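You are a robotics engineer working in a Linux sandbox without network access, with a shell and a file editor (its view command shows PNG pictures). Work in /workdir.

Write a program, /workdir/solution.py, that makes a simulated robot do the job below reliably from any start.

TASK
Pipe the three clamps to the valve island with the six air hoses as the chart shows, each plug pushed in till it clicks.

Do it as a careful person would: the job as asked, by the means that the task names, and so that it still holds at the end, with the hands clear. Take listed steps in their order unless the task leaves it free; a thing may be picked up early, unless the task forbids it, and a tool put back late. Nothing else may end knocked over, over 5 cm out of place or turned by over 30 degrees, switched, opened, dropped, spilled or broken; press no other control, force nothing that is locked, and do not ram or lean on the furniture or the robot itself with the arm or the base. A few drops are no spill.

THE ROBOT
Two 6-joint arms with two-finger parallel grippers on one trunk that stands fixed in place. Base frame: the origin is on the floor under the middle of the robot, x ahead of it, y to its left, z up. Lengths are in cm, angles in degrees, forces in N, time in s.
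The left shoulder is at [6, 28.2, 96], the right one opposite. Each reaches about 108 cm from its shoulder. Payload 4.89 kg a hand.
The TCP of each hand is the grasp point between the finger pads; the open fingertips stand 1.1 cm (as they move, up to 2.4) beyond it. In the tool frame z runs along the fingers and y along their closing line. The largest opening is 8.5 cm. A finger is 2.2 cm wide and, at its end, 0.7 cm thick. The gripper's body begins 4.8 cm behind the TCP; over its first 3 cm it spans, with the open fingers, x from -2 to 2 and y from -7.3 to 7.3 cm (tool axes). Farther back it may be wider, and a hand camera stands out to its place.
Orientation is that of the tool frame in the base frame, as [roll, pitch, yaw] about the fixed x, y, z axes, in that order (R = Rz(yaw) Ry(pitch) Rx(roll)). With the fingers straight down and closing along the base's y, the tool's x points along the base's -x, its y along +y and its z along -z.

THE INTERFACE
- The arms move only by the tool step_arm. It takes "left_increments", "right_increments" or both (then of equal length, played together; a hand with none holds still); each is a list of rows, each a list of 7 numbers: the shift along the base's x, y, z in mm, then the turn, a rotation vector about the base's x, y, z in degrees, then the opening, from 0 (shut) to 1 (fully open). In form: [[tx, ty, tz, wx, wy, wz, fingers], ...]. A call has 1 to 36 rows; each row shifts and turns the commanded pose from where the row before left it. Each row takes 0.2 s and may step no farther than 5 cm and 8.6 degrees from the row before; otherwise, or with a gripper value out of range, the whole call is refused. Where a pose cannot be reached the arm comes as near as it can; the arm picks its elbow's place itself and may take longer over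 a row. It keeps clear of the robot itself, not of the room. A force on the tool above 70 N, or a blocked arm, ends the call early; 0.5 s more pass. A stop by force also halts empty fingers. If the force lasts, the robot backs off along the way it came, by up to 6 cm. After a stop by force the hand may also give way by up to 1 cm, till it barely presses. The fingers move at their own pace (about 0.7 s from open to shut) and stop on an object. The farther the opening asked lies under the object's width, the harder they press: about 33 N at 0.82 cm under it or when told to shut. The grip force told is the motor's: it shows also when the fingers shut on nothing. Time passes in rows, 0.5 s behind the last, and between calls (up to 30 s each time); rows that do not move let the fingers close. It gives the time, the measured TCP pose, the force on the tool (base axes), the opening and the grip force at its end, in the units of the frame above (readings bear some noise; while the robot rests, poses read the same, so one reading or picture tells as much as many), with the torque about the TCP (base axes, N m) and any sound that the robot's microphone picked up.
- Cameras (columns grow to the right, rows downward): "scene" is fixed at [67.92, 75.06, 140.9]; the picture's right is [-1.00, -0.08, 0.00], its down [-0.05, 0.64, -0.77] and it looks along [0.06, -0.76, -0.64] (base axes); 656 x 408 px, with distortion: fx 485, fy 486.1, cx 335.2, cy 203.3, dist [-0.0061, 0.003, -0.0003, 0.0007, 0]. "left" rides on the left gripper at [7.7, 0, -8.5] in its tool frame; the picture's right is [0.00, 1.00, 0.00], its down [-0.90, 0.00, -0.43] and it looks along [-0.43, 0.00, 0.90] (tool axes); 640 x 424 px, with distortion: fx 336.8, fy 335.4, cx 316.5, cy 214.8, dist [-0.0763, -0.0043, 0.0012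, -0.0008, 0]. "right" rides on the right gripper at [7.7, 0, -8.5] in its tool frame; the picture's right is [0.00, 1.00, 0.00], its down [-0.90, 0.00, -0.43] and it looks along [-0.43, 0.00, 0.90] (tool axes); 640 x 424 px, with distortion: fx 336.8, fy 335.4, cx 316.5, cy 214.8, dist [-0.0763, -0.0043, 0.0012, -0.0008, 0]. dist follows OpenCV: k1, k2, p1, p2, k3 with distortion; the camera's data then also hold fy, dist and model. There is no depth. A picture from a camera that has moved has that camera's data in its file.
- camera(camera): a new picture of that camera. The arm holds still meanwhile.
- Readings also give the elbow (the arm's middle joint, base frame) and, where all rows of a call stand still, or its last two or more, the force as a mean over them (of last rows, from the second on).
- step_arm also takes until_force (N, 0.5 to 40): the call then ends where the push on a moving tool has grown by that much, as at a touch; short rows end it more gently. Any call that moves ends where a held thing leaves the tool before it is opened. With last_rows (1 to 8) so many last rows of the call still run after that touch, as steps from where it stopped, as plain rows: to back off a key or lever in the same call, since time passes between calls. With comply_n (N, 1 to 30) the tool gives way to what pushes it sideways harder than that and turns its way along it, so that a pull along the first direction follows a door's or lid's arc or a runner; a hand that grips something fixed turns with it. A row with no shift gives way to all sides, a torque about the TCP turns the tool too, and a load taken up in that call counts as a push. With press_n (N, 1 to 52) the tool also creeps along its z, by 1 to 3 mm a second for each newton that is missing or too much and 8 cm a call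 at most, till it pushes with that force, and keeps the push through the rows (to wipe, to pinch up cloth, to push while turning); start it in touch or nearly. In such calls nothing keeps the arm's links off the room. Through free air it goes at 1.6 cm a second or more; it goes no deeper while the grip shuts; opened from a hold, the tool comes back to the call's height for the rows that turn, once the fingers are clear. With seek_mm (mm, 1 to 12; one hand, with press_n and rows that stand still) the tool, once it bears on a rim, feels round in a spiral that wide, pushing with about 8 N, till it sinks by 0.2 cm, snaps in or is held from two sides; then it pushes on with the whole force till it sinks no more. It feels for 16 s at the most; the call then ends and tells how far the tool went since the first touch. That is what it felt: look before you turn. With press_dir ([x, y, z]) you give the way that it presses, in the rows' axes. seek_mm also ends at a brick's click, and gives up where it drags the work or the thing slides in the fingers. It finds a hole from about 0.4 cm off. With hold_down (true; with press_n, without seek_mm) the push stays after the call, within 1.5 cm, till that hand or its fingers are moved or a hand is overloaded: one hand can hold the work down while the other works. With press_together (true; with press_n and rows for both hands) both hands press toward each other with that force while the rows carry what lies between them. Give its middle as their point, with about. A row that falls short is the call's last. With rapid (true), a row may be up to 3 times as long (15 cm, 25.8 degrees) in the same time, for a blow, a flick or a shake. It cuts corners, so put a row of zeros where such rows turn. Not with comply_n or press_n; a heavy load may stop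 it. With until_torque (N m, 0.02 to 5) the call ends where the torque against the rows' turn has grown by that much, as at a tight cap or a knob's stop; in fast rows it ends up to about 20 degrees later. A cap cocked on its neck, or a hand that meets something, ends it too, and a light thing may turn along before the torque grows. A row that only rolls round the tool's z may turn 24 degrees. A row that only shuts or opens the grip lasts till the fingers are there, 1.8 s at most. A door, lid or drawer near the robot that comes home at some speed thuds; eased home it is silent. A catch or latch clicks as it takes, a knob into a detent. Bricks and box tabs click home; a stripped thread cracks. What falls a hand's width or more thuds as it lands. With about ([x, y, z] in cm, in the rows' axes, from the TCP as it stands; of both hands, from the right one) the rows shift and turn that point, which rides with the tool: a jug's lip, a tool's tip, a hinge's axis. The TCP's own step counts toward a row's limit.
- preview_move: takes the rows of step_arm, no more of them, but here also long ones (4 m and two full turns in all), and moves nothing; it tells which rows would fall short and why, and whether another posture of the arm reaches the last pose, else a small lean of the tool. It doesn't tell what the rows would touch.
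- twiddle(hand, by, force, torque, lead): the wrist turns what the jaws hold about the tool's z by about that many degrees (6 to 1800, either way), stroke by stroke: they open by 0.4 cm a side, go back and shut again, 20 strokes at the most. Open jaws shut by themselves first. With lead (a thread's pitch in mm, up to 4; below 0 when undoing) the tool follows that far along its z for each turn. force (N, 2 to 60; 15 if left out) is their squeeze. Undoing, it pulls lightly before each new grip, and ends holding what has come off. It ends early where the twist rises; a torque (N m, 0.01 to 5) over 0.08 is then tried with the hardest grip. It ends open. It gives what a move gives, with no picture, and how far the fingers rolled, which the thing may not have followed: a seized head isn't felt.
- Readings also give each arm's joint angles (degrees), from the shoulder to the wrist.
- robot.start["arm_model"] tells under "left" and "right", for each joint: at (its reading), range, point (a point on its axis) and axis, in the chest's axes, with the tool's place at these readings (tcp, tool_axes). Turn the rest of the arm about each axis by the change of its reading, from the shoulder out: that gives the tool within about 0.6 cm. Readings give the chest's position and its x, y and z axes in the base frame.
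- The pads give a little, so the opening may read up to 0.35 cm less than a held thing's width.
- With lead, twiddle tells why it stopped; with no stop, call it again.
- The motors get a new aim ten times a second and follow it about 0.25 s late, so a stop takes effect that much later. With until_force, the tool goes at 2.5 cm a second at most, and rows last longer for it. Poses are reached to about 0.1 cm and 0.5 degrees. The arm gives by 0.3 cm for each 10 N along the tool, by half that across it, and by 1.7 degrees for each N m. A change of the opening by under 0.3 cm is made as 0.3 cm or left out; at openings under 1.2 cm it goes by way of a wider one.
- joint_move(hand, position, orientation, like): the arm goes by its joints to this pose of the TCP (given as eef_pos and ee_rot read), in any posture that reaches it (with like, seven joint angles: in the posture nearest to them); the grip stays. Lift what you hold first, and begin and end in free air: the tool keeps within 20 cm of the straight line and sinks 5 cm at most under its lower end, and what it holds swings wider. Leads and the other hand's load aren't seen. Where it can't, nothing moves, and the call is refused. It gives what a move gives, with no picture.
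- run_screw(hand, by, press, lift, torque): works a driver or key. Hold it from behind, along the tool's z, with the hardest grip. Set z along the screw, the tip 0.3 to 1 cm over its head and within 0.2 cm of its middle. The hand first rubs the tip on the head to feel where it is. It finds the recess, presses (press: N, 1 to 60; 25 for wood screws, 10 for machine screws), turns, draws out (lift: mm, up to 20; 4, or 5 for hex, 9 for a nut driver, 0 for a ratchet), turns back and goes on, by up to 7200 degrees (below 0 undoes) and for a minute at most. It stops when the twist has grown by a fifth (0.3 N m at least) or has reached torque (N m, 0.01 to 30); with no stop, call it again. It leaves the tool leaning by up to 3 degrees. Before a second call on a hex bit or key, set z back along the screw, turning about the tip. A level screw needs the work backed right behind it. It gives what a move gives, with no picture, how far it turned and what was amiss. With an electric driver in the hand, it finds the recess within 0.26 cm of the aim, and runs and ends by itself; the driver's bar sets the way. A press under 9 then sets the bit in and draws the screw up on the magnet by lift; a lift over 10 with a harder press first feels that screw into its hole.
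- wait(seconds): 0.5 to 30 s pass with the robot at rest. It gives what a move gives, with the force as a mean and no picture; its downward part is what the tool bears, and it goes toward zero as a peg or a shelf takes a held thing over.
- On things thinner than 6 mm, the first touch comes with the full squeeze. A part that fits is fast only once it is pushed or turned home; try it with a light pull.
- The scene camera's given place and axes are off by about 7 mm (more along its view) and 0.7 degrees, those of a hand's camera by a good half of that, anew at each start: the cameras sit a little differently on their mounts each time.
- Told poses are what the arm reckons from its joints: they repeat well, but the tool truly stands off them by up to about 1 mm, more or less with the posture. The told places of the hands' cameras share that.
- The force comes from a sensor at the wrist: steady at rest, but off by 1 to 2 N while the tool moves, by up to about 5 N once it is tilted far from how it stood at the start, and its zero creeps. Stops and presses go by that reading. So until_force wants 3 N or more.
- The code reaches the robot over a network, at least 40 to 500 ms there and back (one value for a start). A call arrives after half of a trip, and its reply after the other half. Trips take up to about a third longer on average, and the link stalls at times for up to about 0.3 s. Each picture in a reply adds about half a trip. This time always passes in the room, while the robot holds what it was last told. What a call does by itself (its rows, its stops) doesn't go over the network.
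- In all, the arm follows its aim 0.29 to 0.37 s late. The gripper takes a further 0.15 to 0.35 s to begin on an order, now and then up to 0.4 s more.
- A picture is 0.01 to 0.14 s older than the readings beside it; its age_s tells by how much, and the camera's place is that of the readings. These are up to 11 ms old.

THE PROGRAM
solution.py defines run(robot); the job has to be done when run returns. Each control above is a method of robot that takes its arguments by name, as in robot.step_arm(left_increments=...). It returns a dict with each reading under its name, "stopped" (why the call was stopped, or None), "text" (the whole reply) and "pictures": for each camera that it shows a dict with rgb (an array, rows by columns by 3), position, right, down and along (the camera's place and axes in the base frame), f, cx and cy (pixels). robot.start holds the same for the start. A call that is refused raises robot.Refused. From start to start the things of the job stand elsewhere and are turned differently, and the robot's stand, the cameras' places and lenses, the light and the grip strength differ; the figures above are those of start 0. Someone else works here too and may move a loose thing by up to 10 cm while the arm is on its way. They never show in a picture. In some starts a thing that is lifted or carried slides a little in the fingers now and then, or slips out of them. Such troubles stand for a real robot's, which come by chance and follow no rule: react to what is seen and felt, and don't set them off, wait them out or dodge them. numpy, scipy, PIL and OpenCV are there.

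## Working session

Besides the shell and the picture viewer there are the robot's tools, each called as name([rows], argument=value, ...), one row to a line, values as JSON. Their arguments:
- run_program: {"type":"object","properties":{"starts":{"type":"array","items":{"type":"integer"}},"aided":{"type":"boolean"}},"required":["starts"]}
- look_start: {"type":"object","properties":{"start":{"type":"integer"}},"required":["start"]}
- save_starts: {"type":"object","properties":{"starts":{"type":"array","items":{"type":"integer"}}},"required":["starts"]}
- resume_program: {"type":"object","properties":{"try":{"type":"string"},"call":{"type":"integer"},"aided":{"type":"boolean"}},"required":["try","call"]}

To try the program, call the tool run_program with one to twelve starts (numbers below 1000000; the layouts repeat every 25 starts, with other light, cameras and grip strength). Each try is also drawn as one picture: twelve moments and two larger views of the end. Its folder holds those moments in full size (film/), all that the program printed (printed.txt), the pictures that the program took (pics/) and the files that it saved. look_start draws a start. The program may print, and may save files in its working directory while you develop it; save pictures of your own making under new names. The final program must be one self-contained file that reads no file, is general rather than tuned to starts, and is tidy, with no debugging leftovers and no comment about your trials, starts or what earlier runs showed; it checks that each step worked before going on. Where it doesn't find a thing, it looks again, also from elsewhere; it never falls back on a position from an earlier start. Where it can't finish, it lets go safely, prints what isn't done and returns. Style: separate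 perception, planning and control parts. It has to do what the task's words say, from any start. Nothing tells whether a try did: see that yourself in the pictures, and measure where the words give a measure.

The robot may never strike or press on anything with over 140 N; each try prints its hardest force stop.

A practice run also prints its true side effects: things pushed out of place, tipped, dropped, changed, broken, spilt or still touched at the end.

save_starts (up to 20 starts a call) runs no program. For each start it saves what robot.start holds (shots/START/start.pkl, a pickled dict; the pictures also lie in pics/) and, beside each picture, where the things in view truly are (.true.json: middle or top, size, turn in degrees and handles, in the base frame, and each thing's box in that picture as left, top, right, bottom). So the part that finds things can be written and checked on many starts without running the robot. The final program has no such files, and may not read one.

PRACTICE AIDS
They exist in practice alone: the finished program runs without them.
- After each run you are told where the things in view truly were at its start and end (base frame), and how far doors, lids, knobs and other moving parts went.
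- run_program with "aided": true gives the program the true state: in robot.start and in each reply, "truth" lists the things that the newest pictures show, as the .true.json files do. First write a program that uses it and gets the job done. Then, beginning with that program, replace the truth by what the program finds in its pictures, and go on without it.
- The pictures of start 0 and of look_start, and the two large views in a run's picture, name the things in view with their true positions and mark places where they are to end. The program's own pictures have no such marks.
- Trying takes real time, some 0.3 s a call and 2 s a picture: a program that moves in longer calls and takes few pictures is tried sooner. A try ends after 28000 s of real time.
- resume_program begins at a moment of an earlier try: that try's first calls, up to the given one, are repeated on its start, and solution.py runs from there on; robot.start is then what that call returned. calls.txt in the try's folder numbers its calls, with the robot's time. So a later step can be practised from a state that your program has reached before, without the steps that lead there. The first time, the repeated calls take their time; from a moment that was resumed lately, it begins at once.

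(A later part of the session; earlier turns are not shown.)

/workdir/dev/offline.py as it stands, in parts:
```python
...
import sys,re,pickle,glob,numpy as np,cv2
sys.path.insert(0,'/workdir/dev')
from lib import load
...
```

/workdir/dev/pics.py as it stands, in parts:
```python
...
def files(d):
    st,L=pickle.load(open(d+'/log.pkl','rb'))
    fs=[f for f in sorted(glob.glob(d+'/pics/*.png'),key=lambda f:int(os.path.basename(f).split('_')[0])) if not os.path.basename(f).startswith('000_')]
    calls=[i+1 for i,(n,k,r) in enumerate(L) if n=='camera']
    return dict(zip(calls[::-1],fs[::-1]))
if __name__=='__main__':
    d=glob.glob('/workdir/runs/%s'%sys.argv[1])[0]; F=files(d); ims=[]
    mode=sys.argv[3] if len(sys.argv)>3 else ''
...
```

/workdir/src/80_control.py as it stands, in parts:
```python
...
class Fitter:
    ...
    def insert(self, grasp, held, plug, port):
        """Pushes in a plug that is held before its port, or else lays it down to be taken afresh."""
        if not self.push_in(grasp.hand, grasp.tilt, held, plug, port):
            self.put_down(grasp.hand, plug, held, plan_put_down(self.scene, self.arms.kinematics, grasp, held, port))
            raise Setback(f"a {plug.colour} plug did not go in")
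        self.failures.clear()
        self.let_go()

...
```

run_program(starts=[1,4,10,12,14,15,21,22,24])

```text
start 1: the program ran to its end; ended at 1397 s after 602 calls; force stops 0; side effects: none; picture: runs/015_start1/film.png
truly, at the start (base frame, cm): blue air hose middle [69.6, 39.0, 74.3]; blue hose plug middle [81.3, 34.7, 74.7], turned -121.0 degrees; blue hose plug middle [78.8, 30.6, 74.7], turned -121.0 degrees; red air hose middle [58.3, 12.6, 74.3]; red hose plug middle [69.7, 18.0, 74.7], turned -75.0 degrees; red hose plug middle [70.9, 13.4, 74.7], turned -75.0 degrees; red air hose middle [66.9, 8.7, 74.3]; red hose plug middle [78.5, 14.4, 74.7], turned -84.0 degrees; red hose plug middle [79.0, 9.6, 74.7], turned -84.0 degrees; blue air hose middle [58.4, -1.8, 74.5]; blue hose plug middle [70.0, -0.2, 74.9], turned 104.0 degrees; blue hose plug middle [70.3, -5.5, 74.7], turned 69.0 degrees; red air hose middle [66.4, -12.2, 74.3]; red hose plug middle [78.9, -13.0, 74.7], turned -106.0 degrees; red hose plug middle [77.8, -17.7, 74.7], turned -105.0 degrees; blue air hose middle [61.3, -25.0, 74.3]
truly, at the end (base frame, cm): blue air hose middle [71.2, 17.7, 76.2]; blue hose plug middle [82.6, 27.6, 78.0], turned -90.0 degrees; blue hose plug middle [82.6, 8.0, 78.0], turned -90.0 degrees; red air hose middle [71.2, 13.7, 76.1]; red hose plug middle [82.6, 23.4, 78.0], turned -90.0 degrees; red hose plug middle [82.5, 4.0, 78.0], turned -90.0 degrees; red air hose middle [72.6, -2.2, 76.5]; red hose plug middle [82.5, 12.0, 78.0], turned -90.0 degrees; red hose plug middle [82.5, -15.6, 78.0], turned -91.0 degrees; blue air hose middle [54.7, 5.9, 74.5]; blue hose plug middle [66.4, 1.1, 75.0], turned 73.0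 degrees; blue hose plug middle [64.4, -0.1, 74.8], turned 48.0 degrees; red air hose middle [71.6, -15.2, 76.0]; red hose plug middle [82.5, -4.0, 78.0], turned -90.0 degrees; red hose plug middle [82.5, -26.6, 78.0], turned -90.0 degrees; blue air hose middle [71.5, -11.1, 76.4]
 under the fingers | PRINT Looking again: something lies under the fingers | PRINT Looking again: something lies under the fingers | PRINT Looking again: something lies under the fingers | PRINT Looking again: something lies under the fingers | PRINT Looking again: something lies under the fingers | PRINT Not finished (too many attempts): counted from the left, these p | real 2239 cpu 72 calls 602

start 4: the program ran to its end; ended at 1187 s after 497 calls; force stops 0; side effects: none; picture: runs/015_start4/film.png
truly, at the start (base frame, cm): blue air hose middle [67.8, 35.2, 74.3]; blue hose plug middle [80.3, 36.7, 74.7], turned -94.0 degrees; blue hose plug middle [79.9, 31.9, 74.7], turned -94.0 degrees; red air hose middle [67.9, 20.8, 74.5]; red hose plug middle [80.1, 24.2, 74.7], turned -84.0 degrees; red hose plug middle [80.4, 19.0, 74.8], turned -90.0 degrees; red air hose middle [72.8, 18.1, 74.4]; red hose plug middle [84.3, 13.2, 74.7], turned -125.0 degrees; red hose plug middle [81.8, 9.1, 74.7], turned -122.0 degrees; blue air hose middle [62.4, -0.8, 74.5]; blue hose plug middle [73.3, 5.0, 74.7], turned -73.0 degrees; blue hose plug middle [74.9, 0.9, 74.8], turned -74.0 degrees; red air hose middle [65.9, -5.5, 74.4]; red hose plug middle [77.7, -10.7, 74.7], turned -121.0 degrees; red hose plug middle [74.0, -14.8, 74.8], turned -127.0 degrees; blue air hose middle [72.4, -13.7, 74.3]
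truly, at the end (base frame, cm): blue air hose middle [76.5, 21.8, 76.2]; blue hose plug middle [87.5, 32.5, 78.0], turned -89.0 degrees; blue hose plug middle [87.6, 13.0, 78.0], turned -90.0 degrees; red air hose middle [76.2, 19.1, 76.2]; red hose plug middle [87.6, 28.4, 78.0], turned -90.0 degrees; red hose plug middle [87.5, 9.0, 78.0], turned -90.0 degrees; red air hose middle [77.7, 3.3, 76.0]; red hose plug middle [87.6, 17.0, 78.0], turned -90.0 degrees; red hose plug middle [87.5, -10.6, 78.0], turned -90.0 degrees; blue air hose middle [77.5, 7.3, 76.3]; blue hose plug middle [87.5, 21.0, 78.0], turned -89.0 degrees; blue hose plug middle [87.5, -6.4, 78.0], turned -90.0 degrees; red air hose middle [76.6, -10.2, 76.1]; red hose plug middle [87.6, 1.0, 78.0], turned -90.0 degrees; red hose plug middle [87.5, -21.6, 78.0], turned -90.0 degrees; blue air hose middle [76.7, -5.3, 76.1]
ain: something lies under the fingers | PRINT Looking again: something lies under the fingers | PRINT Looking again: something lies under the fingers | PRINT Looking again: something lies under the fingers | PRINT Looking again: something lies under the fingers | PRINT Looking again: something lies under the fingers | PRINT All six hoses are fitted as the chart shows. | real 2151 cpu 180 calls 497

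start 10: the program ran to its end; ended at 659 s after 288 calls; force stops 0; side effects: none; picture: runs/015_start10/film.png
truly, at the start (base frame, cm): blue air hose middle [54.4, 31.1, 74.3]; blue hose plug middle [65.4, 37.2, 74.7], turned -72.0 degrees; blue hose plug middle [66.9, 32.6, 74.7], turned -72.0 degrees; red air hose middle [54.3, 23.8, 74.6]; red hose plug middle [66.6, 25.3, 74.7], turned -91.0 degrees; red hose plug middle [66.5, 23.6, 74.7], turned -83.0 degrees; red air hose middle [53.1, 17.6, 74.5]; red hose plug middle [65.2, 18.0, 74.7], turned -101.0 degrees; red hose plug middle [65.4, 13.5, 74.7], turned -97.0 degrees; blue air hose middle [60.1, 12.2, 74.4]; blue hose plug middle [71.8, 14.5, 74.7], turned -93.0 degrees; blue hose plug middle [72.9, 9.0, 74.7], turned -95.0 degrees; red air hose middle [58.7, 0.5, 74.3]; red hose plug middle [71.1, 2.9, 74.7], turned -90.0 degrees; red hose plug middle [71.1, -1.9, 74.7], turned -90.0 degrees; blue air hose middle [51.0, -13.2, 74.3]
truly, at the end (base frame, cm): blue air hose middle [66.2, 27.8, 76.2]; blue hose plug middle [77.6, 37.6, 78.0], turned -90.0 degrees; blue hose plug middle [77.6, 18.0, 78.0], turned -90.0 degrees; red air hose middle [66.2, 23.8, 76.0]; red hose plug middle [77.6, 33.4, 78.0], turned -90.0 degrees; red hose plug middle [77.5, 14.0, 78.0], turned -90.0 degrees; red air hose middle [67.6, 8.2, 76.0]; red hose plug middle [77.6, 22.0, 78.0], turned -90.0 degrees; red hose plug middle [77.5, -5.6, 78.0], turned -90.0 degrees; blue air hose middle [67.5, 12.4, 76.5]; blue hose plug middle [77.6, 26.0, 78.0], turned -90.0 degrees; blue hose plug middle [77.5, -1.4, 78.0], turned -91.0 degrees; red air hose middle [66.6, -5.2, 76.0]; red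 hose plug middle [77.5, 5.9, 78.0], turned -89.0 degrees; red hose plug middle [77.5, -16.6, 78.0], turned -90.0 degrees; blue air hose middle [66.5, -1.1, 76.3]
PRINT All six hoses are fitted as the chart shows. | real 1547 cpu 75 calls 288

start 12: the program ran to its end; ended at 483 s after 216 calls; force stops 0; side effects: none; picture: runs/015_start12/film.png
truly, at the start (base frame, cm): blue air hose middle [79.9, 28.2, 74.3]; blue hose plug middle [91.4, 33.4, 74.7], turned -77.0 degrees; blue hose plug middle [92.4, 28.7, 74.7], turned -77.0 degrees; red air hose middle [64.6, 12.3, 74.3]; red hose plug middle [77.1, 13.9, 74.7], turned -94.0 degrees; red hose plug middle [76.7, 9.1, 74.7], turned -94.0 degrees; red air hose middle [65.7, 2.3, 74.3]; red hose plug middle [78.2, 3.8, 74.7], turned -95.0 degrees; red hose plug middle [77.8, -1.0, 74.7], turned -95.0 degrees; blue air hose middle [70.0, -9.2, 74.3]; blue hose plug middle [82.5, -7.6, 74.7], turned -94.0 degrees; blue hose plug middle [82.2, -12.4, 74.7], turned -94.0 degrees; red air hose middle [60.6, -15.9, 74.3]; red hose plug middle [73.1, -16.7, 74.7], turned -105.0 degrees; red hose plug middle [71.9, -21.4, 74.7], turned -105.0 degrees; blue air hose middle [65.4, -35.2, 74.3]
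truly, at the end (base frame, cm): blue air hose middle [76.2, 12.6, 76.3]; blue hose plug middle [87.5, 22.6, 78.0], turned -90.0 degrees; blue hose plug middle [87.5, 3.0, 78.0], turned -90.0 degrees; red air hose middle [76.2, 8.9, 75.9]; red hose plug middle [87.5, 18.4, 78.0], turned -90.0 degrees; red hose plug middle [87.5, -1.0, 78.0], turned -90.0 degrees; red air hose middle [77.6, -6.2, 76.2]; red hose plug middle [87.5, 7.0, 78.0], turned -89.0 degrees; red hose plug middle [87.5, -20.6, 78.0], turned -91.0 degrees; blue air hose middle [77.8, -3.6, 76.2]; blue hose plug middle [87.5, 11.0, 78.0], turned -90.0 degrees; blue hose plug middle [87.5, -16.4, 78.0], turned -90.0 degrees; red air hose middle [76.6, -20.1, 76.2]; red hose plug middle [87.5, -9.0, 78.0], turned -90.0 degrees; red hose plug middle [87.5, -31.6, 78.0], turned -90.0 degrees; blue air hose middle [76.5, -16.1, 76.4]
PRINT All six hoses are fitted as the chart shows. | real 1037 cpu 22 calls 216

start 14: the program ran to its end; ended at 1009 s after 344 calls; force stops 0; side effects: none; picture: runs/015_start14/film.png
truly, at the start (base frame, cm): blue air hose middle [67.5, 33.0, 74.3]; blue hose plug middle [79.3, 37.5, 74.7], turned -80.0 degrees; blue hose plug middle [80.1, 32.7, 74.7], turned -80.0 degrees; red air hose middle [64.4, 24.3, 74.5]; red hose plug middle [76.8, 26.1, 74.7], turned -91.0 degrees; red hose plug middle [76.6, 22.9, 74.7], turned -88.0 degrees; red air hose middle [66.7, 19.5, 74.6]; red hose plug middle [76.2, 12.7, 74.9], turned 65.0 degrees; red hose plug middle [75.1, 10.5, 74.7], turned 36.0 degrees; blue air hose middle [58.9, -1.2, 74.3]; blue hose plug middle [69.8, 4.6, 74.7], turned -78.0 degrees; blue hose plug middle [71.7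, 0.0, 74.7], turned -74.0 degrees; red air hose middle [56.7, -5.4, 74.5]; red hose plug middle [68.9, -8.3, 74.7], turned -110.0 degrees; red hose plug middle [67.4, -11.5, 74.7], turned -110.0 degrees; blue air hose middle [63.8, -14.6, 74.3]
truly, at the end (base frame, cm): blue air hose middle [72.7, 19.3, 76.3]; blue hose plug middle [82.5, 32.6, 78.0], turned -89.0 degrees; blue hose plug middle [82.6, 13.0, 78.0], turned -90.0 degrees; red air hose middle [72.3, 15.8, 76.5]; red hose plug middle [82.6, 28.4, 78.0], turned -89.0 degrees; red hose plug middle [82.6, 9.0, 78.0], turned -90.0 degrees; red air hose middle [73.2, 3.3, 76.2]; red hose plug middle [82.5, -10.6, 78.0], turned 89.0 degrees; red hose plug middle [82.4, 17.0, 78.0], turned 91.0 degrees; blue air hose middle [72.5, 6.8, 76.6]; blue hose plug middle [82.6, 21.0, 78.0], turned -90.0 degrees; blue hose plug middle [82.5, -6.4, 78.0], turned -90.0 degrees; red air hose middle [71.6, -10.2, 76.3]; red hose plug middle [82.5, 1.0, 78.0], turned -90.0 degrees; red hose plug middle [82.5, -21.6, 78.0], turned -90.0 degrees; blue air hose middle [71.6, -6.6, 76.2]
PRINT All six hoses are fitted as the chart shows. | real 1778 cpu 91 calls 344

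start 15: the program ran to its end; ended at 1891 s after 1017 calls; force stops 0; side effects: none; picture: runs/015_start15/film.png
truly, at the start (base frame, cm): blue air hose middle [50.4, 10.5, 74.3]; blue hose plug middle [63.0, 11.5, 74.7], turned -96.0 degrees; blue hose plug middle [62.4, 6.8, 74.7], turned -96.0 degrees; red air hose middle [57.8, 8.3, 74.6]; red hose plug middle [69.5, 12.1, 74.7], turned -86.0 degrees; red hose plug middle [69.9, 7.3, 74.7], turned -86.0 degrees; red air hose middle [56.3, -1.7, 74.3]; red hose plug middle [68.7, 0.3, 74.7], turned -92.0 degrees; red hose plug middle [68.6, -4.5, 74.7], turned -92.0 degrees; blue air hose middle [62.7, -13.3, 74.3]; blue hose plug middle [74.7, -9.6, 74.7], turned -84.0 degrees; blue hose plug middle [75.2, -14.4, 74.7], turned -84.0 degrees; red air hose middle [58.1, -23.7, 74.5]; red hose plug middle [68.7, -16.7, 74.7], turned -66.0 degrees; red hose plug middle [70.6, -21.8, 74.8], turned -72.0 degrees; blue air hose middle [65.8, -29.6, 74.3]
truly, at the end (base frame, cm): blue air hose middle [61.5, 21.7, 75.2]; blue hose plug middle [77.5, 22.6, 78.0], turned -90.0 degrees; blue hose plug middle [60.4, 6.3, 74.8], turned -165.0 degrees; red air hose middle [66.3, 8.5, 76.6]; red hose plug middle [77.5, 18.4, 78.0], turned -90.0 degrees; red hose plug middle [77.5, -1.0, 78.0], turned -90.0 degrees; red air hose middle [67.5, -6.7, 76.7]; red hose plug middle [77.5, 7.0, 78.0], turned -90.0 degrees; red hose plug middle [77.5, -20.6, 78.0], turned -90.0 degrees; blue air hose middle [67.5, -2.7, 76.5]; blue hose plug middle [77.5, 11.0, 78.0], turned -89.0 degrees; blue hose plug middle [77.5, -16.4, 78.0], turned -90.0 degrees; red air hose middle [66.6, -20.1, 76.1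]; red hose plug middle [77.5, -9.0, 78.0], turned -90.0 degrees; red hose plug middle [77.5, -31.6, 78.0], turned -90.0 degrees; blue air hose middle [66.5, -16.1, 76.4]
Looking again: the fingers cannot get at a blue plug | PRINT Looking again: the fingers cannot get at a blue plug | PRINT Looking again: the fingers cannot get at a blue plug | PRINT Looking again: the fingers cannot get at a blue plug | PRINT Looking again: the fingers cannot get at a blue plug | PRINT Not finished (too many attempts): counted from the left, these p | real 3677 cpu 411 calls 1017

start 21: the program ran to its end; ended at 878 s after 350 calls; force stops 0; side effects: none; picture: runs/015_start21/film.png
truly, at the start (base frame, cm): blue air hose middle [71.3, 19.9, 74.3]; blue hose plug middle [82.2, 26.2, 74.7], turned -71.0 degrees; blue hose plug middle [83.7, 21.6, 74.7], turned -71.0 degrees; red air hose middle [65.5, -2.2, 74.6]; red hose plug middle [74.3, 7.0, 74.7], turned -54.0 degrees; red hose plug middle [76.8, 3.0, 74.7], turned -55.0 degrees; red air hose middle [72.6, 4.0, 74.9]; red hose plug middle [83.8, -0.9, 74.7], turned -121.0 degrees; red hose plug middle [81.3, -5.0, 74.7], turned -121.0 degrees; blue air hose middle [66.4, -5.2, 74.6]; blue hose plug middle [78.0, -10.7, 74.8], turned -126.0 degrees; blue hose plug middle [74.5, -14.5, 74.7], turned -128.0 degrees; red air hose middle [67.2, -28.8, 74.3]; red hose plug middle [79.0, -24.3, 74.7], turned -80.0 degrees; red hose plug middle [79.8, -29.1, 74.7], turned -80.0 degrees; blue air hose middle [60.1, -40.2, 74.3]
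truly, at the end (base frame, cm): blue air hose middle [76.1, 7.8, 76.3]; blue hose plug middle [87.5, 17.6, 78.0], turned -89.0 degrees; blue hose plug middle [87.5, -2.0, 78.0], turned -91.0 degrees; red air hose middle [76.1, 4.1, 76.1]; red hose plug middle [87.5, 13.3, 78.0], turned -89.0 degrees; red hose plug middle [87.5, -6.0, 78.0], turned -91.0 degrees; red air hose middle [77.5, -11.6, 76.1]; red hose plug middle [87.5, 2.0, 78.0], turned -90.0 degrees; red hose plug middle [87.5, -25.6, 78.0], turned -90.0 degrees; blue air hose middle [77.4, -7.6, 76.8]; blue hose plug middle [87.6, 6.0, 78.0], turned -90.0 degrees; blue hose plug middle [87.5, -21.4, 78.0], turned -90.0 degrees; red air hose middle [76.7, -25.2, 76.0]; red hose plug middle [87.5, -14.0, 78.0], turned -90.0 degrees; red hose plug middle [87.5, -36.6, 78.0], turned -90.0 degrees; blue air hose middle [76.5, -21.2, 76.2]
PRINT Looking again: something lies under the fingers | PRINT Looking again: something lies under the fingers | PRINT Looking again: the left hand fell short of its aim | PRINT Looking again: the left hand fell short of its aim | PRINT All six hoses are fitted as the chart shows. | real 1867 cpu 44 calls 350

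start 22: the program ran to its end; ended at 494 s after 222 calls; force stops 0; side effects: red hose1 is still touched; picture: runs/015_start22/film.png
truly, at the start (base frame, cm): blue air hose middle [66.4, 37.0, 74.3]; blue hose plug middle [78.6, 33.9, 74.7], turned -115.0 degrees; blue hose plug middle [76.5, 29.5, 74.7], turned -115.0 degrees; red air hose middle [66.1, 18.4, 74.3]; red hose plug middle [78.7, 17.5, 74.7], turned -105.0 degrees; red hose plug middle [77.4, 12.9, 74.7], turned -105.0 degrees; red air hose middle [65.4, -0.9, 74.9]; red hose plug middle [75.3, 6.7, 74.7], turned -63.0 degrees; red hose plug middle [77.4, 2.4, 74.7], turned -63.0 degrees; blue air hose middle [58.3, -0.2, 74.3]; blue hose plug middle [70.6, -2.6, 74.7], turned -112.0 degrees; blue hose plug middle [68.8, -7.1, 74.7], turned -112.0 degrees; red air hose middle [65.6, -14.8, 74.3]; red hose plug middle [78.2, -15.3, 74.7], turned -104.0 degrees; red hose plug middle [77.1, -20.0, 74.7], turned -104.0 degrees; blue air hose middle [54.9, -27.0, 74.3]
truly, at the end (base frame, cm): blue air hose middle [66.4, 37.0, 74.3]; blue hose plug middle [78.6, 33.9, 74.7], turned -115.0 degrees; blue hose plug middle [76.5, 29.5, 74.7], turned -115.0 degrees; red air hose middle [78.0, 13.2, 79.7]; red hose plug middle [82.6, 23.4, 78.0], turned -90.0 degrees; red hose plug middle [82.5, 4.1, 78.2], turned -94.0 degrees; red air hose middle [72.9, -1.3, 76.5]; red hose plug middle [82.5, 12.0, 78.0], turned -90.0 degrees; red hose plug middle [82.5, -15.6, 78.0], turned -92.0 degrees; blue air hose middle [72.5, 1.7, 76.6]; blue hose plug middle [82.5, 16.0, 78.0], turned -89.0 degrees; blue hose plug middle [82.5, -11.4, 78.0], turned -90.0 degrees; red air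 hose middle [71.8, -16.1, 76.2]; red hose plug middle [82.5, -4.1, 78.0], turned -89.0 degrees; red hose plug middle [82.5, -26.6, 78.0], turned -90.0 degrees; blue air hose middle [54.9, -27.0, 74.3]
PRINT Looking again: something lies under the fingers | PRINT Not finished (the left hand is caught): counted from the left, t | real 1229 cpu 38 calls 222

start 24: the program ran to its end; ended at 549 s after 252 calls; force stops 0; side effects: none; picture: runs/015_start24/film.png
truly, at the start (base frame, cm): blue air hose middle [59.0, 30.3, 74.3]; blue hose plug middle [69.5, 37.3, 74.7], turned -70.0 degrees; blue hose plug middle [71.3, 32.8, 74.8], turned -67.0 degrees; red air hose middle [67.5, 28.8, 74.4]; red hose plug middle [79.6, 25.2, 74.7], turned -117.0 degrees; red hose plug middle [77.4, 21.2, 74.7], turned -118.0 degrees; red air hose middle [65.2, 15.6, 74.3]; red hose plug middle [77.8, 16.8, 74.7], turned -96.0 degrees; red hose plug middle [77.3, 12.0, 74.7], turned -96.0 degrees; blue air hose middle [59.9, -0.9, 74.4]; blue hose plug middle [72.4, 0.1, 74.7], turned -95.0 degrees; blue hose plug middle [72.0, -3.8, 74.7], turned -95.0 degrees; red air hose middle [50.1, -3.6, 74.1]; red hose plug middle [62.5, -1.6, 74.7], turned -91.0 degrees; red hose plug middle [62.3, -6.3, 74.7], turned -92.0 degrees; blue air hose middle [65.2, -23.4, 74.3]
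truly, at the end (base frame, cm): blue air hose middle [71.2, 22.5, 76.3]; blue hose plug middle [82.6, 32.6, 78.0], turned -90.0 degrees; blue hose plug middle [82.6, 13.0, 78.0], turned -90.0 degrees; red air hose middle [71.6, 19.8, 76.1]; red hose plug middle [82.6, 28.4, 78.0], turned -90.0 degrees; red hose plug middle [82.6, 9.0, 78.0], turned -90.0 degrees; red air hose middle [72.9, 4.3, 76.1]; red hose plug middle [82.6, 17.0, 78.0], turned -90.0 degrees; red hose plug middle [82.5, -10.6, 78.0], turned -91.0 degrees; blue air hose middle [72.6, 7.0, 76.2]; blue hose plug middle [82.6, 21.0, 78.0], turned -90.0 degrees; blue hose plug middle [82.5, -6.4, 78.0], turned -90.0 degrees; red air hose middle [71.7, -9.3, 76.4]; red hose plug middle [82.5, 1.0, 78.0], turned -90.0 degrees; blue air hose middle [71.7, -6.7, 76.2]; blue hose plug middle [82.6, 5.0, 78.0], turned -90.0 degrees
PRINT All six hoses are fitted as the chart shows. | real 1158 cpu 30 calls 252
```

```bash
cd /workdir; python3 dev/brief.py 015_start{10,12,14,21,22,24} | cut -c1-200
```

```text
===== 015_start10  chart ok bench 73.99 real 1547 cpu 75 calls 288
.11.7
#62 10 r(-12.5,13.1,h7) 9 c7.18 haul0.18 HAUL@(-22,12)by(-4,1) l0 o1.5 z2.45 .3
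#98 6 r(-13.6,0.3,h-25) 9 c1.54 haul0.45 HAUL@(-17,2)by(-3,1) r0 o1.5 z2.45 
#110 6 r(-16.6,0.1,h-33) 9 c0.84 haul0.25 HAUL@(-20,3)by(-3,1) r0 o1.5 z2.45 .9.4.0.1
#182 10 r(-14.3,-1.1,h-70) 5 c0.95 haul0.32 HAUL@(-17,6)by(-11,-0) r0 o1.5 z2.45 .5
#215 0 b(-11.4,-11.7,h74) 2 raised 1.5 c0.12 l15 o2.2 z4.25 held p1 s0.79 -0.01,0.12,0.01 SNAP 
#230 3 b(-6.9,-12.7,h-48) 8 c0.44 r15 o2.7 z2.75 held p-2 s0.96 -0.14,0.06,-0.05 SNAP 
#245 4 b(-15.6,-21.5,h-2) 6 c1.67 haul0.13 HAUL@(-21,-21)by(-4,-0) l0 o1.5 z2.45 
#257 4 b(-19.6,-21.8,h-4) 6 c0.32 l15 o2.7 z2.75 held p0 s0.83 0.01,0.16,-0.00 SNAP .10
#287 seats !! DONE n12 -0.19..-0.08 
===== 015_start12  chart ok bench 73.97 real 1037 cpu 22 calls 216
.3.9.5.1.8.2
#113 5 b(3.4,33.0,h12) 4 nogrip haul0.80 HAUL@(-13,35)by(-10,10) l0 o1.5 z2.45 .4.0.7.11.6.10
#215 seats !! DONE n12 -0.19..-0.08 
===== 015_start14  chart ok bench 73.92 real 1778 cpu 91 calls 344
#32 9 r(-7.7,7.5,h-25) 9 c2.17 haul0.20 HAUL@(-16,11)by(-4,2) l0 o1.5 z2.45 
#53 9 r(-11.5,9.7,h-28) 9 c3.83 haul0.17 HAUL@(-20,14)by(-4,1) l0 o1.5 z2.45 
#65 9 r(-15.8,11.0,h-24) 9 c3.45 haul0.45 HAUL@(-30,18)by(-4,1) l0 o1.5 z2.45 
#77 10 r(-20.4,9.9,h-52) 3 c6.77 haul0.50 HAUL@(-30,23)by(0,-14) l0 o1.5 z2.45 
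#89 9 r(-16.6,8.1,h21) 9 c0.06 r15 o2.7 z2.75 held p2 s0.92 0.24,0.04,0.05 seek[0.93,0.06,-0.23] SNAP 
#105 10 r(-8.3,-21.8,h-81) 3 c0.50 l15 o2.7 z2.75 held p-11 s1.00 0.19,0.00,-0.01 NOSNAP SNAP .4.0.5
#166 7 r(-13.9,16.1,h72) 1 haul0.30 HAUL@(-18,7)by(-11,-0) r0 o1.5 z2.45 .1
#193 0 b(-10.2,-13.6,h-34) 2 c9.13 haul0.29 HAUL@(-14,-11)by(-8,8) r0 o1.5 z2.45 
#205 0 b(-15.5,-5.6,h-22) 2 c1.39 haul0.09 HAUL@(-20,-4)by(-3,-2) l0 o1.5 z2.45 
#217 0 b(-15.4,-6.3,h-5) 2 c0.53 l15 o2.7 z2.75 held p0 s0.96 0.08,0.03,-0.01 SNAP 
#232 1 b(-14.0,-7.6,h-67) 8 c3.71 haul0.32 HAUL@(-19,3)by(-11,3) r0 o1.5 z2.45 .8.6.10
#289 8 r(-15.7,-13.7,h-27) 7 c7.37 haul0.26 HAUL@(-21,-11)by(-4,-7) l0 o1.5 z2.45 
#301 8 r(-19.4,-20.1,h-25) 7 c10.69 haul1.26 HAUL@(-24,-18)by(-2,4) l0 o1.5 z2.45 .7.11
#343 seats !! DONE n12 -0.14..-0.01 
===== 015_start21  chart ok bench 73.92 real 1867 cpu 44 calls 350
.7.11.3.9.5.1.4.0
#149 5 b(-14.2,-4.6,h-74) 2 raised 0.3 c3.68 haul1.11 HAUL@(-15,4)by(-11,3) r0 o1.5 z2.45 !! something lies under the fingers 
#164 5 b(-14.3,-4.5,h-73) 2 raised 0.3 c3.27 haul1.16 HAUL@(-15,9)by(-14,4) r0 o1.5 z2.45 GUARD 
#176 0 b(-17.1,-3.5,h-93) 2 c1.63 haul1.55 HAUL@(-16,3)by(-7,4) r0 o1.5 z2.45 !! something lies under the fingers 
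#185 0 b(-17.1,-3.5,h-94) 2 c1.78 haul2.11 HAUL@(-13,13)by(-10,10) l0 o1.5 z2.45 GUARD SNAG 
#199 0 b(-16.4,1.3,h-92) 2 c7.92 haul1.30 HAUL@(-16,15)by(-11,3) l0 o1.5 z2.45 GUARD SNAG 
#213 5 b(-16.0,2.8,h-94) 2 c7.17 haul0.79 HAUL@(-20,22)by(-10,5) l0 o1.5 z2.45 .6.10
#255 5 b(-16.8,10.1,h-88) 2 c6.88 haul0.69 HAUL@(-17,17)by(-8,-0) l0 o1.5 z2.45 GUARD SNAG 
#269 5 b(-16.7,11.0,h-94) 2 raised 0.7 c6.95 haul0.80 HAUL@(-17,16)by(-7,4) l0 o1.5 z2.45 GUARD 
#281 5 b(-17.0,11.1,h-76) 2 c10.45 haul0.86 HAUL@(-21,31)by(-10,10) l0 o1.5 z2.45 .8
#308 5 b(-16.3,18.9,h86) 2 c0.45 l15 o2.2 z2.75 !! the left hand fell short of its aim 
#315 5 b(-16.3,18.9,h86) 2 c1.47 l15 o2.2 z2.75 !! the left hand fell short of its aim 
#322 5 b(-16.3,18.9,h87) 2 c2.42 haul0.42 HAUL@(-19,4)by(-8,-8) r0 o1.5 z2.45 .2
#349 seats !! DONE n12 -0.14..-0.05 
===== 015_start22  chart ok bench 73.90 real 1229 cpu 38 calls 222
.5.1.8
#68 5 b(-8.3,-2.8,h18) 2 c1.77 haul0.52 HAUL@(-14,-4)by(-5,-3) r0 o1.5 z2.45 
#86 5 b(-12.6,-3.8,h38) 2 haul0.67 HAUL@(-22,-15)by(0,-6) r0 o1.5 z2.45 
#98 5 b(-23.1,-17.1,h140) 2 c3.05 haul1.91 HAUL@(-19,-21)by(1,-3) r0 o1.5 z2.45 !! something lies under the fingers 
#107 5 b(-23.0,-17.2,h142) 2 c3.28 haul2.22 HAUL@(-18,-22)by(3,11) r0 o1.5 z2.45 .2.7.11.9
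#179 7 r(-2.3,8.7,h33) 3 nogrip haul0.62 HAUL@(-18,-0)by(-4,-14) r0 o1.5 z2.45 
#191 7 r(-10.0,3.9,h58) 3 c0.10 l15 o2.7 z2.75 held p0 s0.79 -0.42,-0.06,-0.05 SNAP SNAG SNAG SNAG SNAG SNAG !! Not finished (the left hand is caught): counted from the left, these ports have no plug 
===== 015_start24  chart ok bench 73.97 real 1158 cpu 30 calls 252
.9.3.5.1
#83 2 b(-11.2,22.4,h48) 4 c1.79 haul0.25 HAUL@(-22,13)by(-6,0) r0 o1.5 z2.45 
#95 2 b(-14.7,17.3,h10) 4 c4.08 haul0.17 HAUL@(-21,16)by(-3,3) l0 o1.5 z2.45 .2.8.11
#152 6 r(-16.1,-4.2,h68) 7 c1.77 haul0.24 HAUL@(-20,-14)by(-6,-6) l0 o1.5 z2.45 .7.4.0.6
#224 4 b(-4.4,-27.4,h-51) 10 haul0.27 HAUL@(-8,-24)by(0,4) r0 o1.5 z2.45 .10
#251 seats !! DONE n12 -0.16..-0.07 
```

```bash
cd /workdir && sed -n '/#191 /,/#209 /p' runs/015_start22/log.txt | cut -c1-130 | tail -18; python3 dev/pics.py 015_start22 24,68,86,98,179,191 o; cp v/a.png v/b.png; python3 dev/pics.py 015_start22 193,198
```

```text
  #194 t448(4) l n8  [73.08  3.02 79.02] [ 179.8   14.8 -119.9] F[-0.6, 0.5, 0.3] o2.72/0   
  #195 t450(8) l n9 {'until_force': 4} [73.42  3.64 76.68] [-179.7   15.  -119.8] F[-0.5, -0.1, 0.6] o2.68/0   
  #196 t452(4) l n1  [73.42  3.64 76.68] [-179.7   15.  -119.8] F[-0.7, 0.0, 0.7] o1.48/44   
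  #197 t456(21) l n16  [77.29 11.86 80.04] [-180.    15.4 -179.8] F[-1.1, 0.8, -0.1] o1.48/44   
  #198 cam left
NOTE held p0 s0.79 -0.42,-0.06,-0.05
  ring [-0.    0.01 -0.02]
  #199 t458(7) l n4  [79.36 11.93 79.9 ] [-179.9   14.7 -179.8] F[-2.4, -0.6, -0.9] o1.48/44   
  #200 t462(18) l n17 {'until_force': 12.0} [80.67 11.94 79.98] [ 179.6   14.6 -179.9] F[-6.2, 0.3, -2.5] o1.48/43   
  #201 t468(19) l n24 {'until_force': 30.0} [81.42 11.92 79.97] [ 179.5   14.9 -180. ] F[-3.9, -0.2, -3.5] o1.48/44 snap  
  #202 t469(7) l n1  [81.39 11.9  79.97] [179.5  14.9 179.9] F[-2.5, -0.2, -0.4] o2.56/0   
  #203 t472(7) l n20 {'until_force': 4.5} [81.39 11.81 82.57] [179.5  14.9 179.3] F[-3.4, -2.1, -1.8] o2.60/0  stopped in row 7 (l
  #204 t473(3) l n1 {'until_force': 9.0} [81.5  11.87 82.49] [179.5  15.2 179.6] F[-3.7, -2.4, -2.1] o2.60/0   
  #205 t474(5) l n15 {'until_force': 4.5} [81.41 11.75 83.64] [179.4  14.7 179.2] F[-3.7, -2.0, -2.7] o2.60/0  stopped in row 5 (l
  #206 t475(2) l n1 {'until_force': 9.0} [81.6  11.78 83.59] [179.9  15.1 179.7] F[-4.0, -2.5, -3.6] o2.60/0   
  #207 t477(4) l n13 {'until_force': 4.5} [81.44 11.68 84.32] [179.9  15.  179.7] F[-3.8, -3.4, -3.8] o2.64/0  stopped in row 4 (l
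  #208 t478(2) l n1 {'until_force': 9.0} [81.59 11.74 84.25] [179.9  14.8 179.5] F[-4.3, -3.8, -3.9] o2.64/0   
  #209 t479(3) l n12 {'until_force': 4.5} [81.43 11.55 84.59] [179.8  14.2 179.1] F[-4.1, -2.8, -3.8] o2.64/0  stopped in row 4 (l
```

View /workdir/v/a.png

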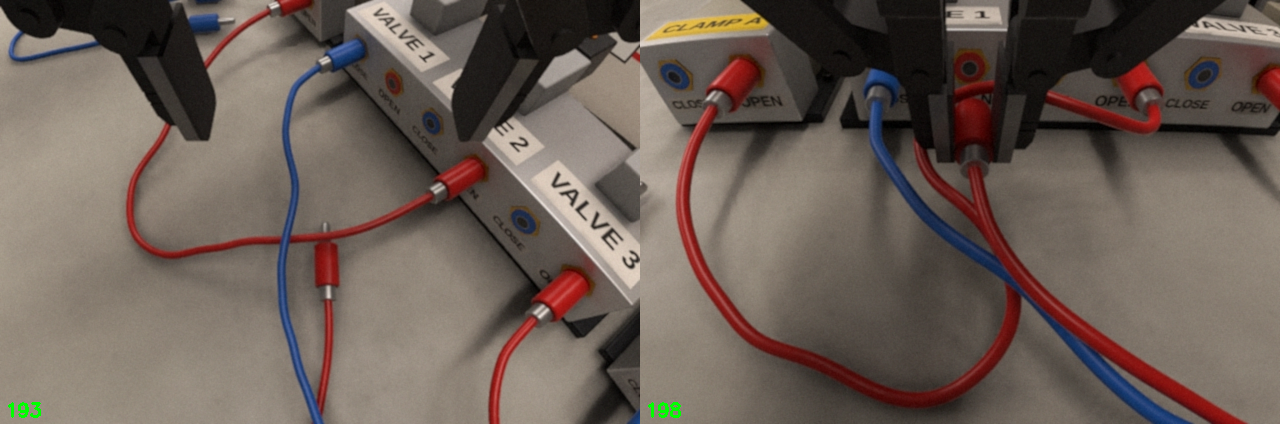

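View /workdir/v/b.png

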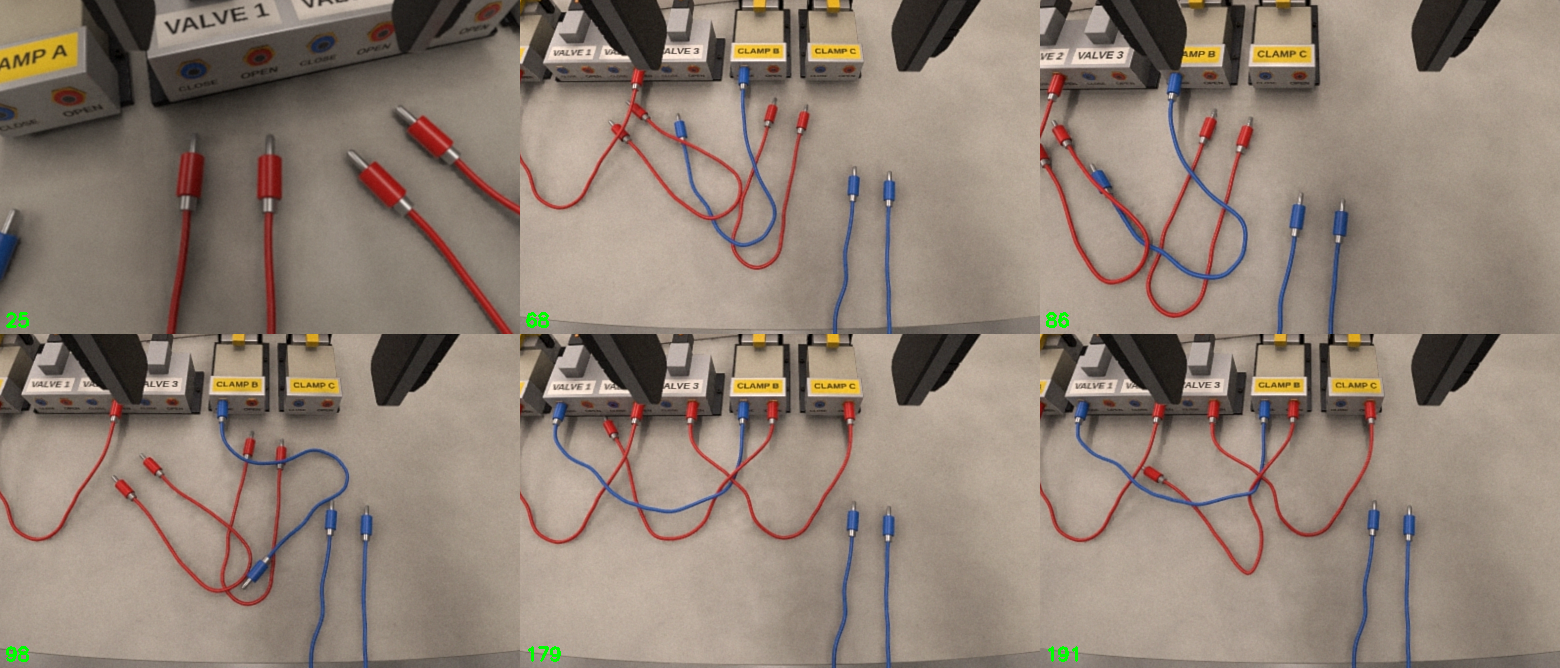

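```bash
cd /workdir && python3 dev/brief.py 015_start1 | cut -c1-150 | head -24;  python3 dev/brief.py 015_start4 | cut -c1-150 | head -32; python3 dev/brief.py 015_start15 | cut -c1-150 | head -26
```

```text
===== 015_start1  chart ok bench 73.96 real 2239 cpu 72 calls 602
.11.7.9.3.5.1
#116 2 b(-13.7,-5.8,h-21) 2 c0.38 l0 o2.7 z2.55 !! something lies under the fingers 
#124 2 b(-13.7,-5.7,h-22) 2 c1.28 haul0.37 HAUL@(-27,0)by(-6,10) r0 o1.5 z2.45 
#136 2 b(-21.0,0.6,h-43) 8 c3.16 haul1.11 HAUL@(-25,4)by(-0,4) r0 o1.5 z2.45 !! something lies under the fingers 
#145 2 b(-20.0,0.4,h-40) 8 c4.81 haul1.70 HAUL@(-23,3)by(-1,-3) l0 o1.5 z2.45 !! something lies under the fingers 
#154 2 b(-19.9,0.3,h-38) 8 c4.75 haul2.62 HAUL@(-23,3)by(-0,4) r0 o1.5 z2.45 !! something lies under the fingers 
#163 2 b(-19.8,0.3,h-38) 8 c4.60 haul3.66 HAUL@(-23,2)by(-1,-3) l0 o1.5 z2.45 !! something lies under the fingers .4.0
#202 3 b(-17.7,0.8,h-19) 2 c3.61 haul1.98 HAUL@(-23,2)by(1,4) l0 o1.5 z2.45 !! something lies under the fingers 
#211 3 b(-17.7,0.9,h-20) 2 c3.68 haul2.89 HAUL@(-23,2)by(1,4) l0 o1.5 z2.45 !! something lies under the fingers 
#220 3 b(-17.8,0.8,h-20) 2 c3.51 haul4.03 HAUL@(-23,2)by(1,4) l0 o1.5 z2.45 !! something lies under the fingers 
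#229 3 b(-17.7,0.9,h-20) 2 c3.83 haul5.06 HAUL@(-23,3)by(1,4) l0 o1.5 z2.45 !! something lies under the fingers 
#238 3 b(-17.7,0.8,h-20) 2 c3.88 haul5.96 l0 o2.7 z2.85 !! something lies under the fingers 
#246 3 b(-17.7,0.9,h-20) 2 c4.74 haul5.72 HAUL@(-21,2)by(-1,4) l0 o1.5 z2.45 !! something lies under the fingers 
#255 0 b(-10.2,-23.2,h-3) 6 c5.01 haul0.21 HAUL@(-16,-23)by(-8,-0) r0 o1.5 z2.45 .6.10
#297 3 b(-17.7,0.8,h-21) 2 c4.29 haul1.90 HAUL@(-23,2)by(1,4) l0 o1.5 z2.45 !! something lies under the fingers 
#306 3 b(-17.7,0.7,h-20) 2 c3.66 haul3.00 HAUL@(-23,2)by(1,4) l0 o1.5 z2.45 !! something lies under the fingers 
#315 3 b(-17.7,0.8,h-20) 2 c3.66 haul4.18 l0 o2.7 z2.85 !! something lies under the fingers 
#323 3 b(-17.7,0.8,h-19) 2 c5.03 haul4.04 HAUL@(-23,2)by(1,4) l0 o1.5 z2.45 !! something lies under the fingers 
#332 3 b(-17.6,0.8,h-19) 2 c4.92 haul5.24 l0 o2.7 z2.85 !! something lies under the fingers 
#340 3 b(-17.7,0.7,h-21) 2 c6.13 haul4.95 HAUL@(-23,2)by(1,4) l0 o1.5 z2.45 !! something lies under the fingers 
#349 2 b(-19.5,-0.1,h-42) 8 c5.30 haul5.57 HAUL@(-24,4)by(-0,6) r0 o1.5 z2.45 !! something lies under the fingers 
#358 2 b(-19.5,-0.1,h-42) 8 c5.29 haul5.85 HAUL@(-22,2)by(-1,-3) l0 o1.5 z2.45 !! something lies under the fingers 
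#367 2 b(-19.5,-0.2,h-42) 8 c5.60 haul6.53 HAUL@(-24,4)by(2,6) l0 o1.5 z2.45 !! something lies under the fingers 
===== 015_start4  chart ok bench 73.95 real 2151 cpu 180 calls 497
#23 7 r(-11.1,-15.9,h-31) 7 c1.43 haul0.15 HAUL@(-16,-13)by(1,4) r0 o1.5 z2.45 
#35 10 r(-14.9,-20.0,h-36) 11 c2.72 haul0.46 HAUL@(-26,-12)by(-4,-14) l0 o1.5 z2.45 .3.9.4.0
#107 6 r(-8.6,17.0,h10) 5 c10.05 haul0.34 HAUL@(-23,14)by(-6,2) l0 o1.5 z2.45 
#119 6 r(-14.3,16.0,h-1) 5 c3.32 haul0.28 HAUL@(-25,16)by(-8,-8) l0 o1.5 z2.45 .5
#155 11 r(-19.9,17.2,h12) 1 nohaul !! the fingers cannot get at a red plug 
#170 11 r(-19.9,17.2,h12) 1 nohaul !! the fingers cannot get at a red plug 
#185 11 r(-19.9,17.2,h12) 1 nohaul !! the fingers cannot get at a red plug 
#200 11 r(-19.9,17.2,h12) 1 nohaul !! the fingers cannot get at a red plug 
#215 11 r(-19.9,17.2,h12) 1 nohaul !! the fingers cannot get at a red plug 
#230 11 r(-19.9,17.2,h12) 1 nohaul !! the fingers cannot get at a red plug 
#245 2 b(-15.5,-0.6,h12) 2 haul0.26 HAUL@(-25,-3)by(-3,5) l0 o1.5 z2.45 .2
#281 3 b(-15.7,-6.7,h-61) 8 c1.02 haul0.23 HAUL@(-19,-1)by(-10,-6) l0 o1.5 z2.45 .8
#308 7 r(-17.0,-16.3,h11) 7 c3.65 haul0.32 HAUL@(-22,-17)by(-1,3) r0 o1.5 z2.45 !! something lies under the fingers 
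#317 7 r(-17.1,-16.4,h11) 7 c3.58 haul1.35 HAUL@(-22,-17)by(-1,3) r0 o1.5 z2.45 !! something lies under the fingers 
#326 7 r(-17.0,-16.4,h11) 7 c3.98 haul2.52 HAUL@(-22,-17)by(-1,3) r0 o1.5 z2.45 !! something lies under the fingers 
#335 7 r(-17.1,-16.4,h11) 7 c4.07 haul3.28 HAUL@(-22,-17)by(-1,3) r0 o1.5 z2.45 !! something lies under the fingers 
#344 7 r(-17.1,-16.4,h11) 7 c3.85 haul4.33 HAUL@(-22,-17)by(-1,3) r0 o1.5 z2.45 !! something lies under the fingers .11
#368 1 b(-4.1,-18.9,h-1) 6 nogrip haul0.11 HAUL@(-9,-19)by(-3,-1) r0 o1.5 z2.45 
#380 1 b(-4.8,-21.8,h-18) 6 c3.76 haul0.22 HAUL@(-17,-18)by(-4,1) r0 o1.5 z2.45 
#392 1 b(-6.9,-20.2,h-12) 6 c1.04 haul0.17 HAUL@(-16,-18)by(-4,-0) r0 o1.5 z2.45 
#404 1 b(-9.0,-19.2,h-3) 6 c4.25 haul0.25 HAUL@(-20,-18)by(-4,-0) r0 o1.5 z2.45 
#416 1 b(-10.8,-20.6,h-7) 6 c2.81 haul0.22 HAUL@(-23,-18)by(-4,1) r0 o1.5 z2.45 
#428 1 b(-14.4,-20.4,h-9) 6 c0.66 l0 o2.2 z2.85 held p-0 s0.88 -0.02,0.01,-0.00 SNAP .10
#458 11 r(-15.0,24.5,h72) 1 c0.78 l0 o2.7 z2.55 !! something lies under the fingers 
#466 11 r(-15.3,24.7,h73) 1 c1.25 l0 o2.7 z2.55 held p0 s0.83 -0.10,0.03,-0.01 SNAP .7
#496 seats !! DONE n12 -0.11..-0.05 
===== 015_start15  chart ok bench 74.02 real 3677 cpu 411 calls 1017
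#26 4 b(-15.9,16.0,h-8) 0 c3.85 haul0.23 HAUL@(-28,18)by(-4,2) r0 o1.5 z2.45 .5.1
#71 4 b(-18.4,13.1,h-20) 0 haul0.14 HAUL@(-24,16)by(-4,2) r0 o1.5 z2.45 .0
#107 0 b(-19.1,11.7,h-11) 4 nohaul !! the fingers cannot get at a blue plug 
#122 0 b(-19.1,11.7,h-11) 4 nohaul !! the fingers cannot get at a blue plug 
#137 0 b(-19.1,11.7,h-11) 4 nohaul !! the fingers cannot get at a blue plug 
#152 0 b(-19.1,11.7,h-11) 4 nohaul !! the fingers cannot get at a blue plug 
#167 0 b(-19.1,11.7,h-11) 4 nohaul !! the fingers cannot get at a blue plug 
#182 0 b(-19.1,11.7,h-11) 4 nohaul !! the fingers cannot get at a blue plug .8.2.7.11
#293 6 r(-10.3,4.7,h-1) 3 c2.55 haul0.27 HAUL@(-20,5)by(-11,0) r0 o1.5 z2.45 .3
#338 7 r(-16.1,-2.6,h-67) 9 c2.43 haul0.30 HAUL@(-19,4)by(-10,-5) l0 o1.5 z2.45 .9
#383 5 b(-1.7,-30.3,h-37) 6 nogrip haul0.49 HAUL@(-19,-20)by(-11,0) r0 o1.5 z2.45 
#404 5 b(-10.0,-23.4,h-15) 6 c2.15 haul0.23 HAUL@(-19,-21)by(-4,-4) r0 o1.5 z2.45 .6.10
#473 0 b(-19.1,11.7,h-11) 4 nohaul !! the fingers cannot get at a blue plug 
#488 0 b(-19.1,11.7,h-11) 4 nohaul !! the fingers cannot get at a blue plug 
#503 0 b(-19.1,11.7,h-11) 4 nohaul !! the fingers cannot get at a blue plug 
#518 0 b(-19.1,11.7,h-11) 4 nohaul !! the fingers cannot get at a blue plug 
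#533 0 b(-19.1,11.7,h-11) 4 nohaul !! the fingers cannot get at a blue plug 
#548 0 b(-19.1,11.7,h-11) 4 nohaul !! the fingers cannot get at a blue plug 
#563 0 b(-19.1,11.7,h-11) 4 nohaul !! the fingers cannot get at a blue plug 
#578 0 b(-19.1,11.7,h-11) 4 nohaul !! the fingers cannot get at a blue plug 
#593 0 b(-19.1,11.7,h-11) 4 nohaul !! the fingers cannot get at a blue plug 
#608 0 b(-19.1,11.7,h-11) 4 nohaul !! the fingers cannot get at a blue plug 
#623 0 b(-19.1,11.7,h-11) 4 nohaul !! the fingers cannot get at a blue plug 
#638 0 b(-19.1,11.7,h-11) 4 nohaul !! the fingers cannot get at a blue plug 
#653 0 b(-19.1,11.7,h-11) 4 nohaul !! the fingers cannot get at a blue plug 
```

```bash
cd /workdir && cat > dev/mp.py <<'E'
# mp.py RUN:n[,n] ... [o|c]: pictures from several runs in one sheet
import sys,glob,cv2,numpy as np
sys.path.insert(0,'/workdir/dev')
from pics import files
ims=[]
for a in sys.argv[1:]:
    run,ns=a.split(':'); d=glob.glob('/workdir/runs/'+run)[0]; F=files(d)
    for n in ns.split(','):
        n=min(c for c in F if c>=int(n)); im=cv2.imread(F[n])[::-1,::-1][90:,90:550].copy()
        cv2.putText(im,'%s #%d'%(run.split('start')[1],n),(5,im.shape[0]-8),0,0.6,(0,255,0),2); ims.append(im)
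n=min(len(ims),4 if len(ims) not in (5,6,9) else 3)
while len(ims)%n: ims.append(ims[0]*0)
cv2.imwrite('/workdir/v/a.png',np.vstack([np.hstack(ims[i:i+n]) for i in range(0,len(ims),n)]))
E
python3 dev/mp.py 015_start1:115,117,146,203 015_start4:22,154,156,309 015_start15:25,27,106,108
```

```text
(no output)
```

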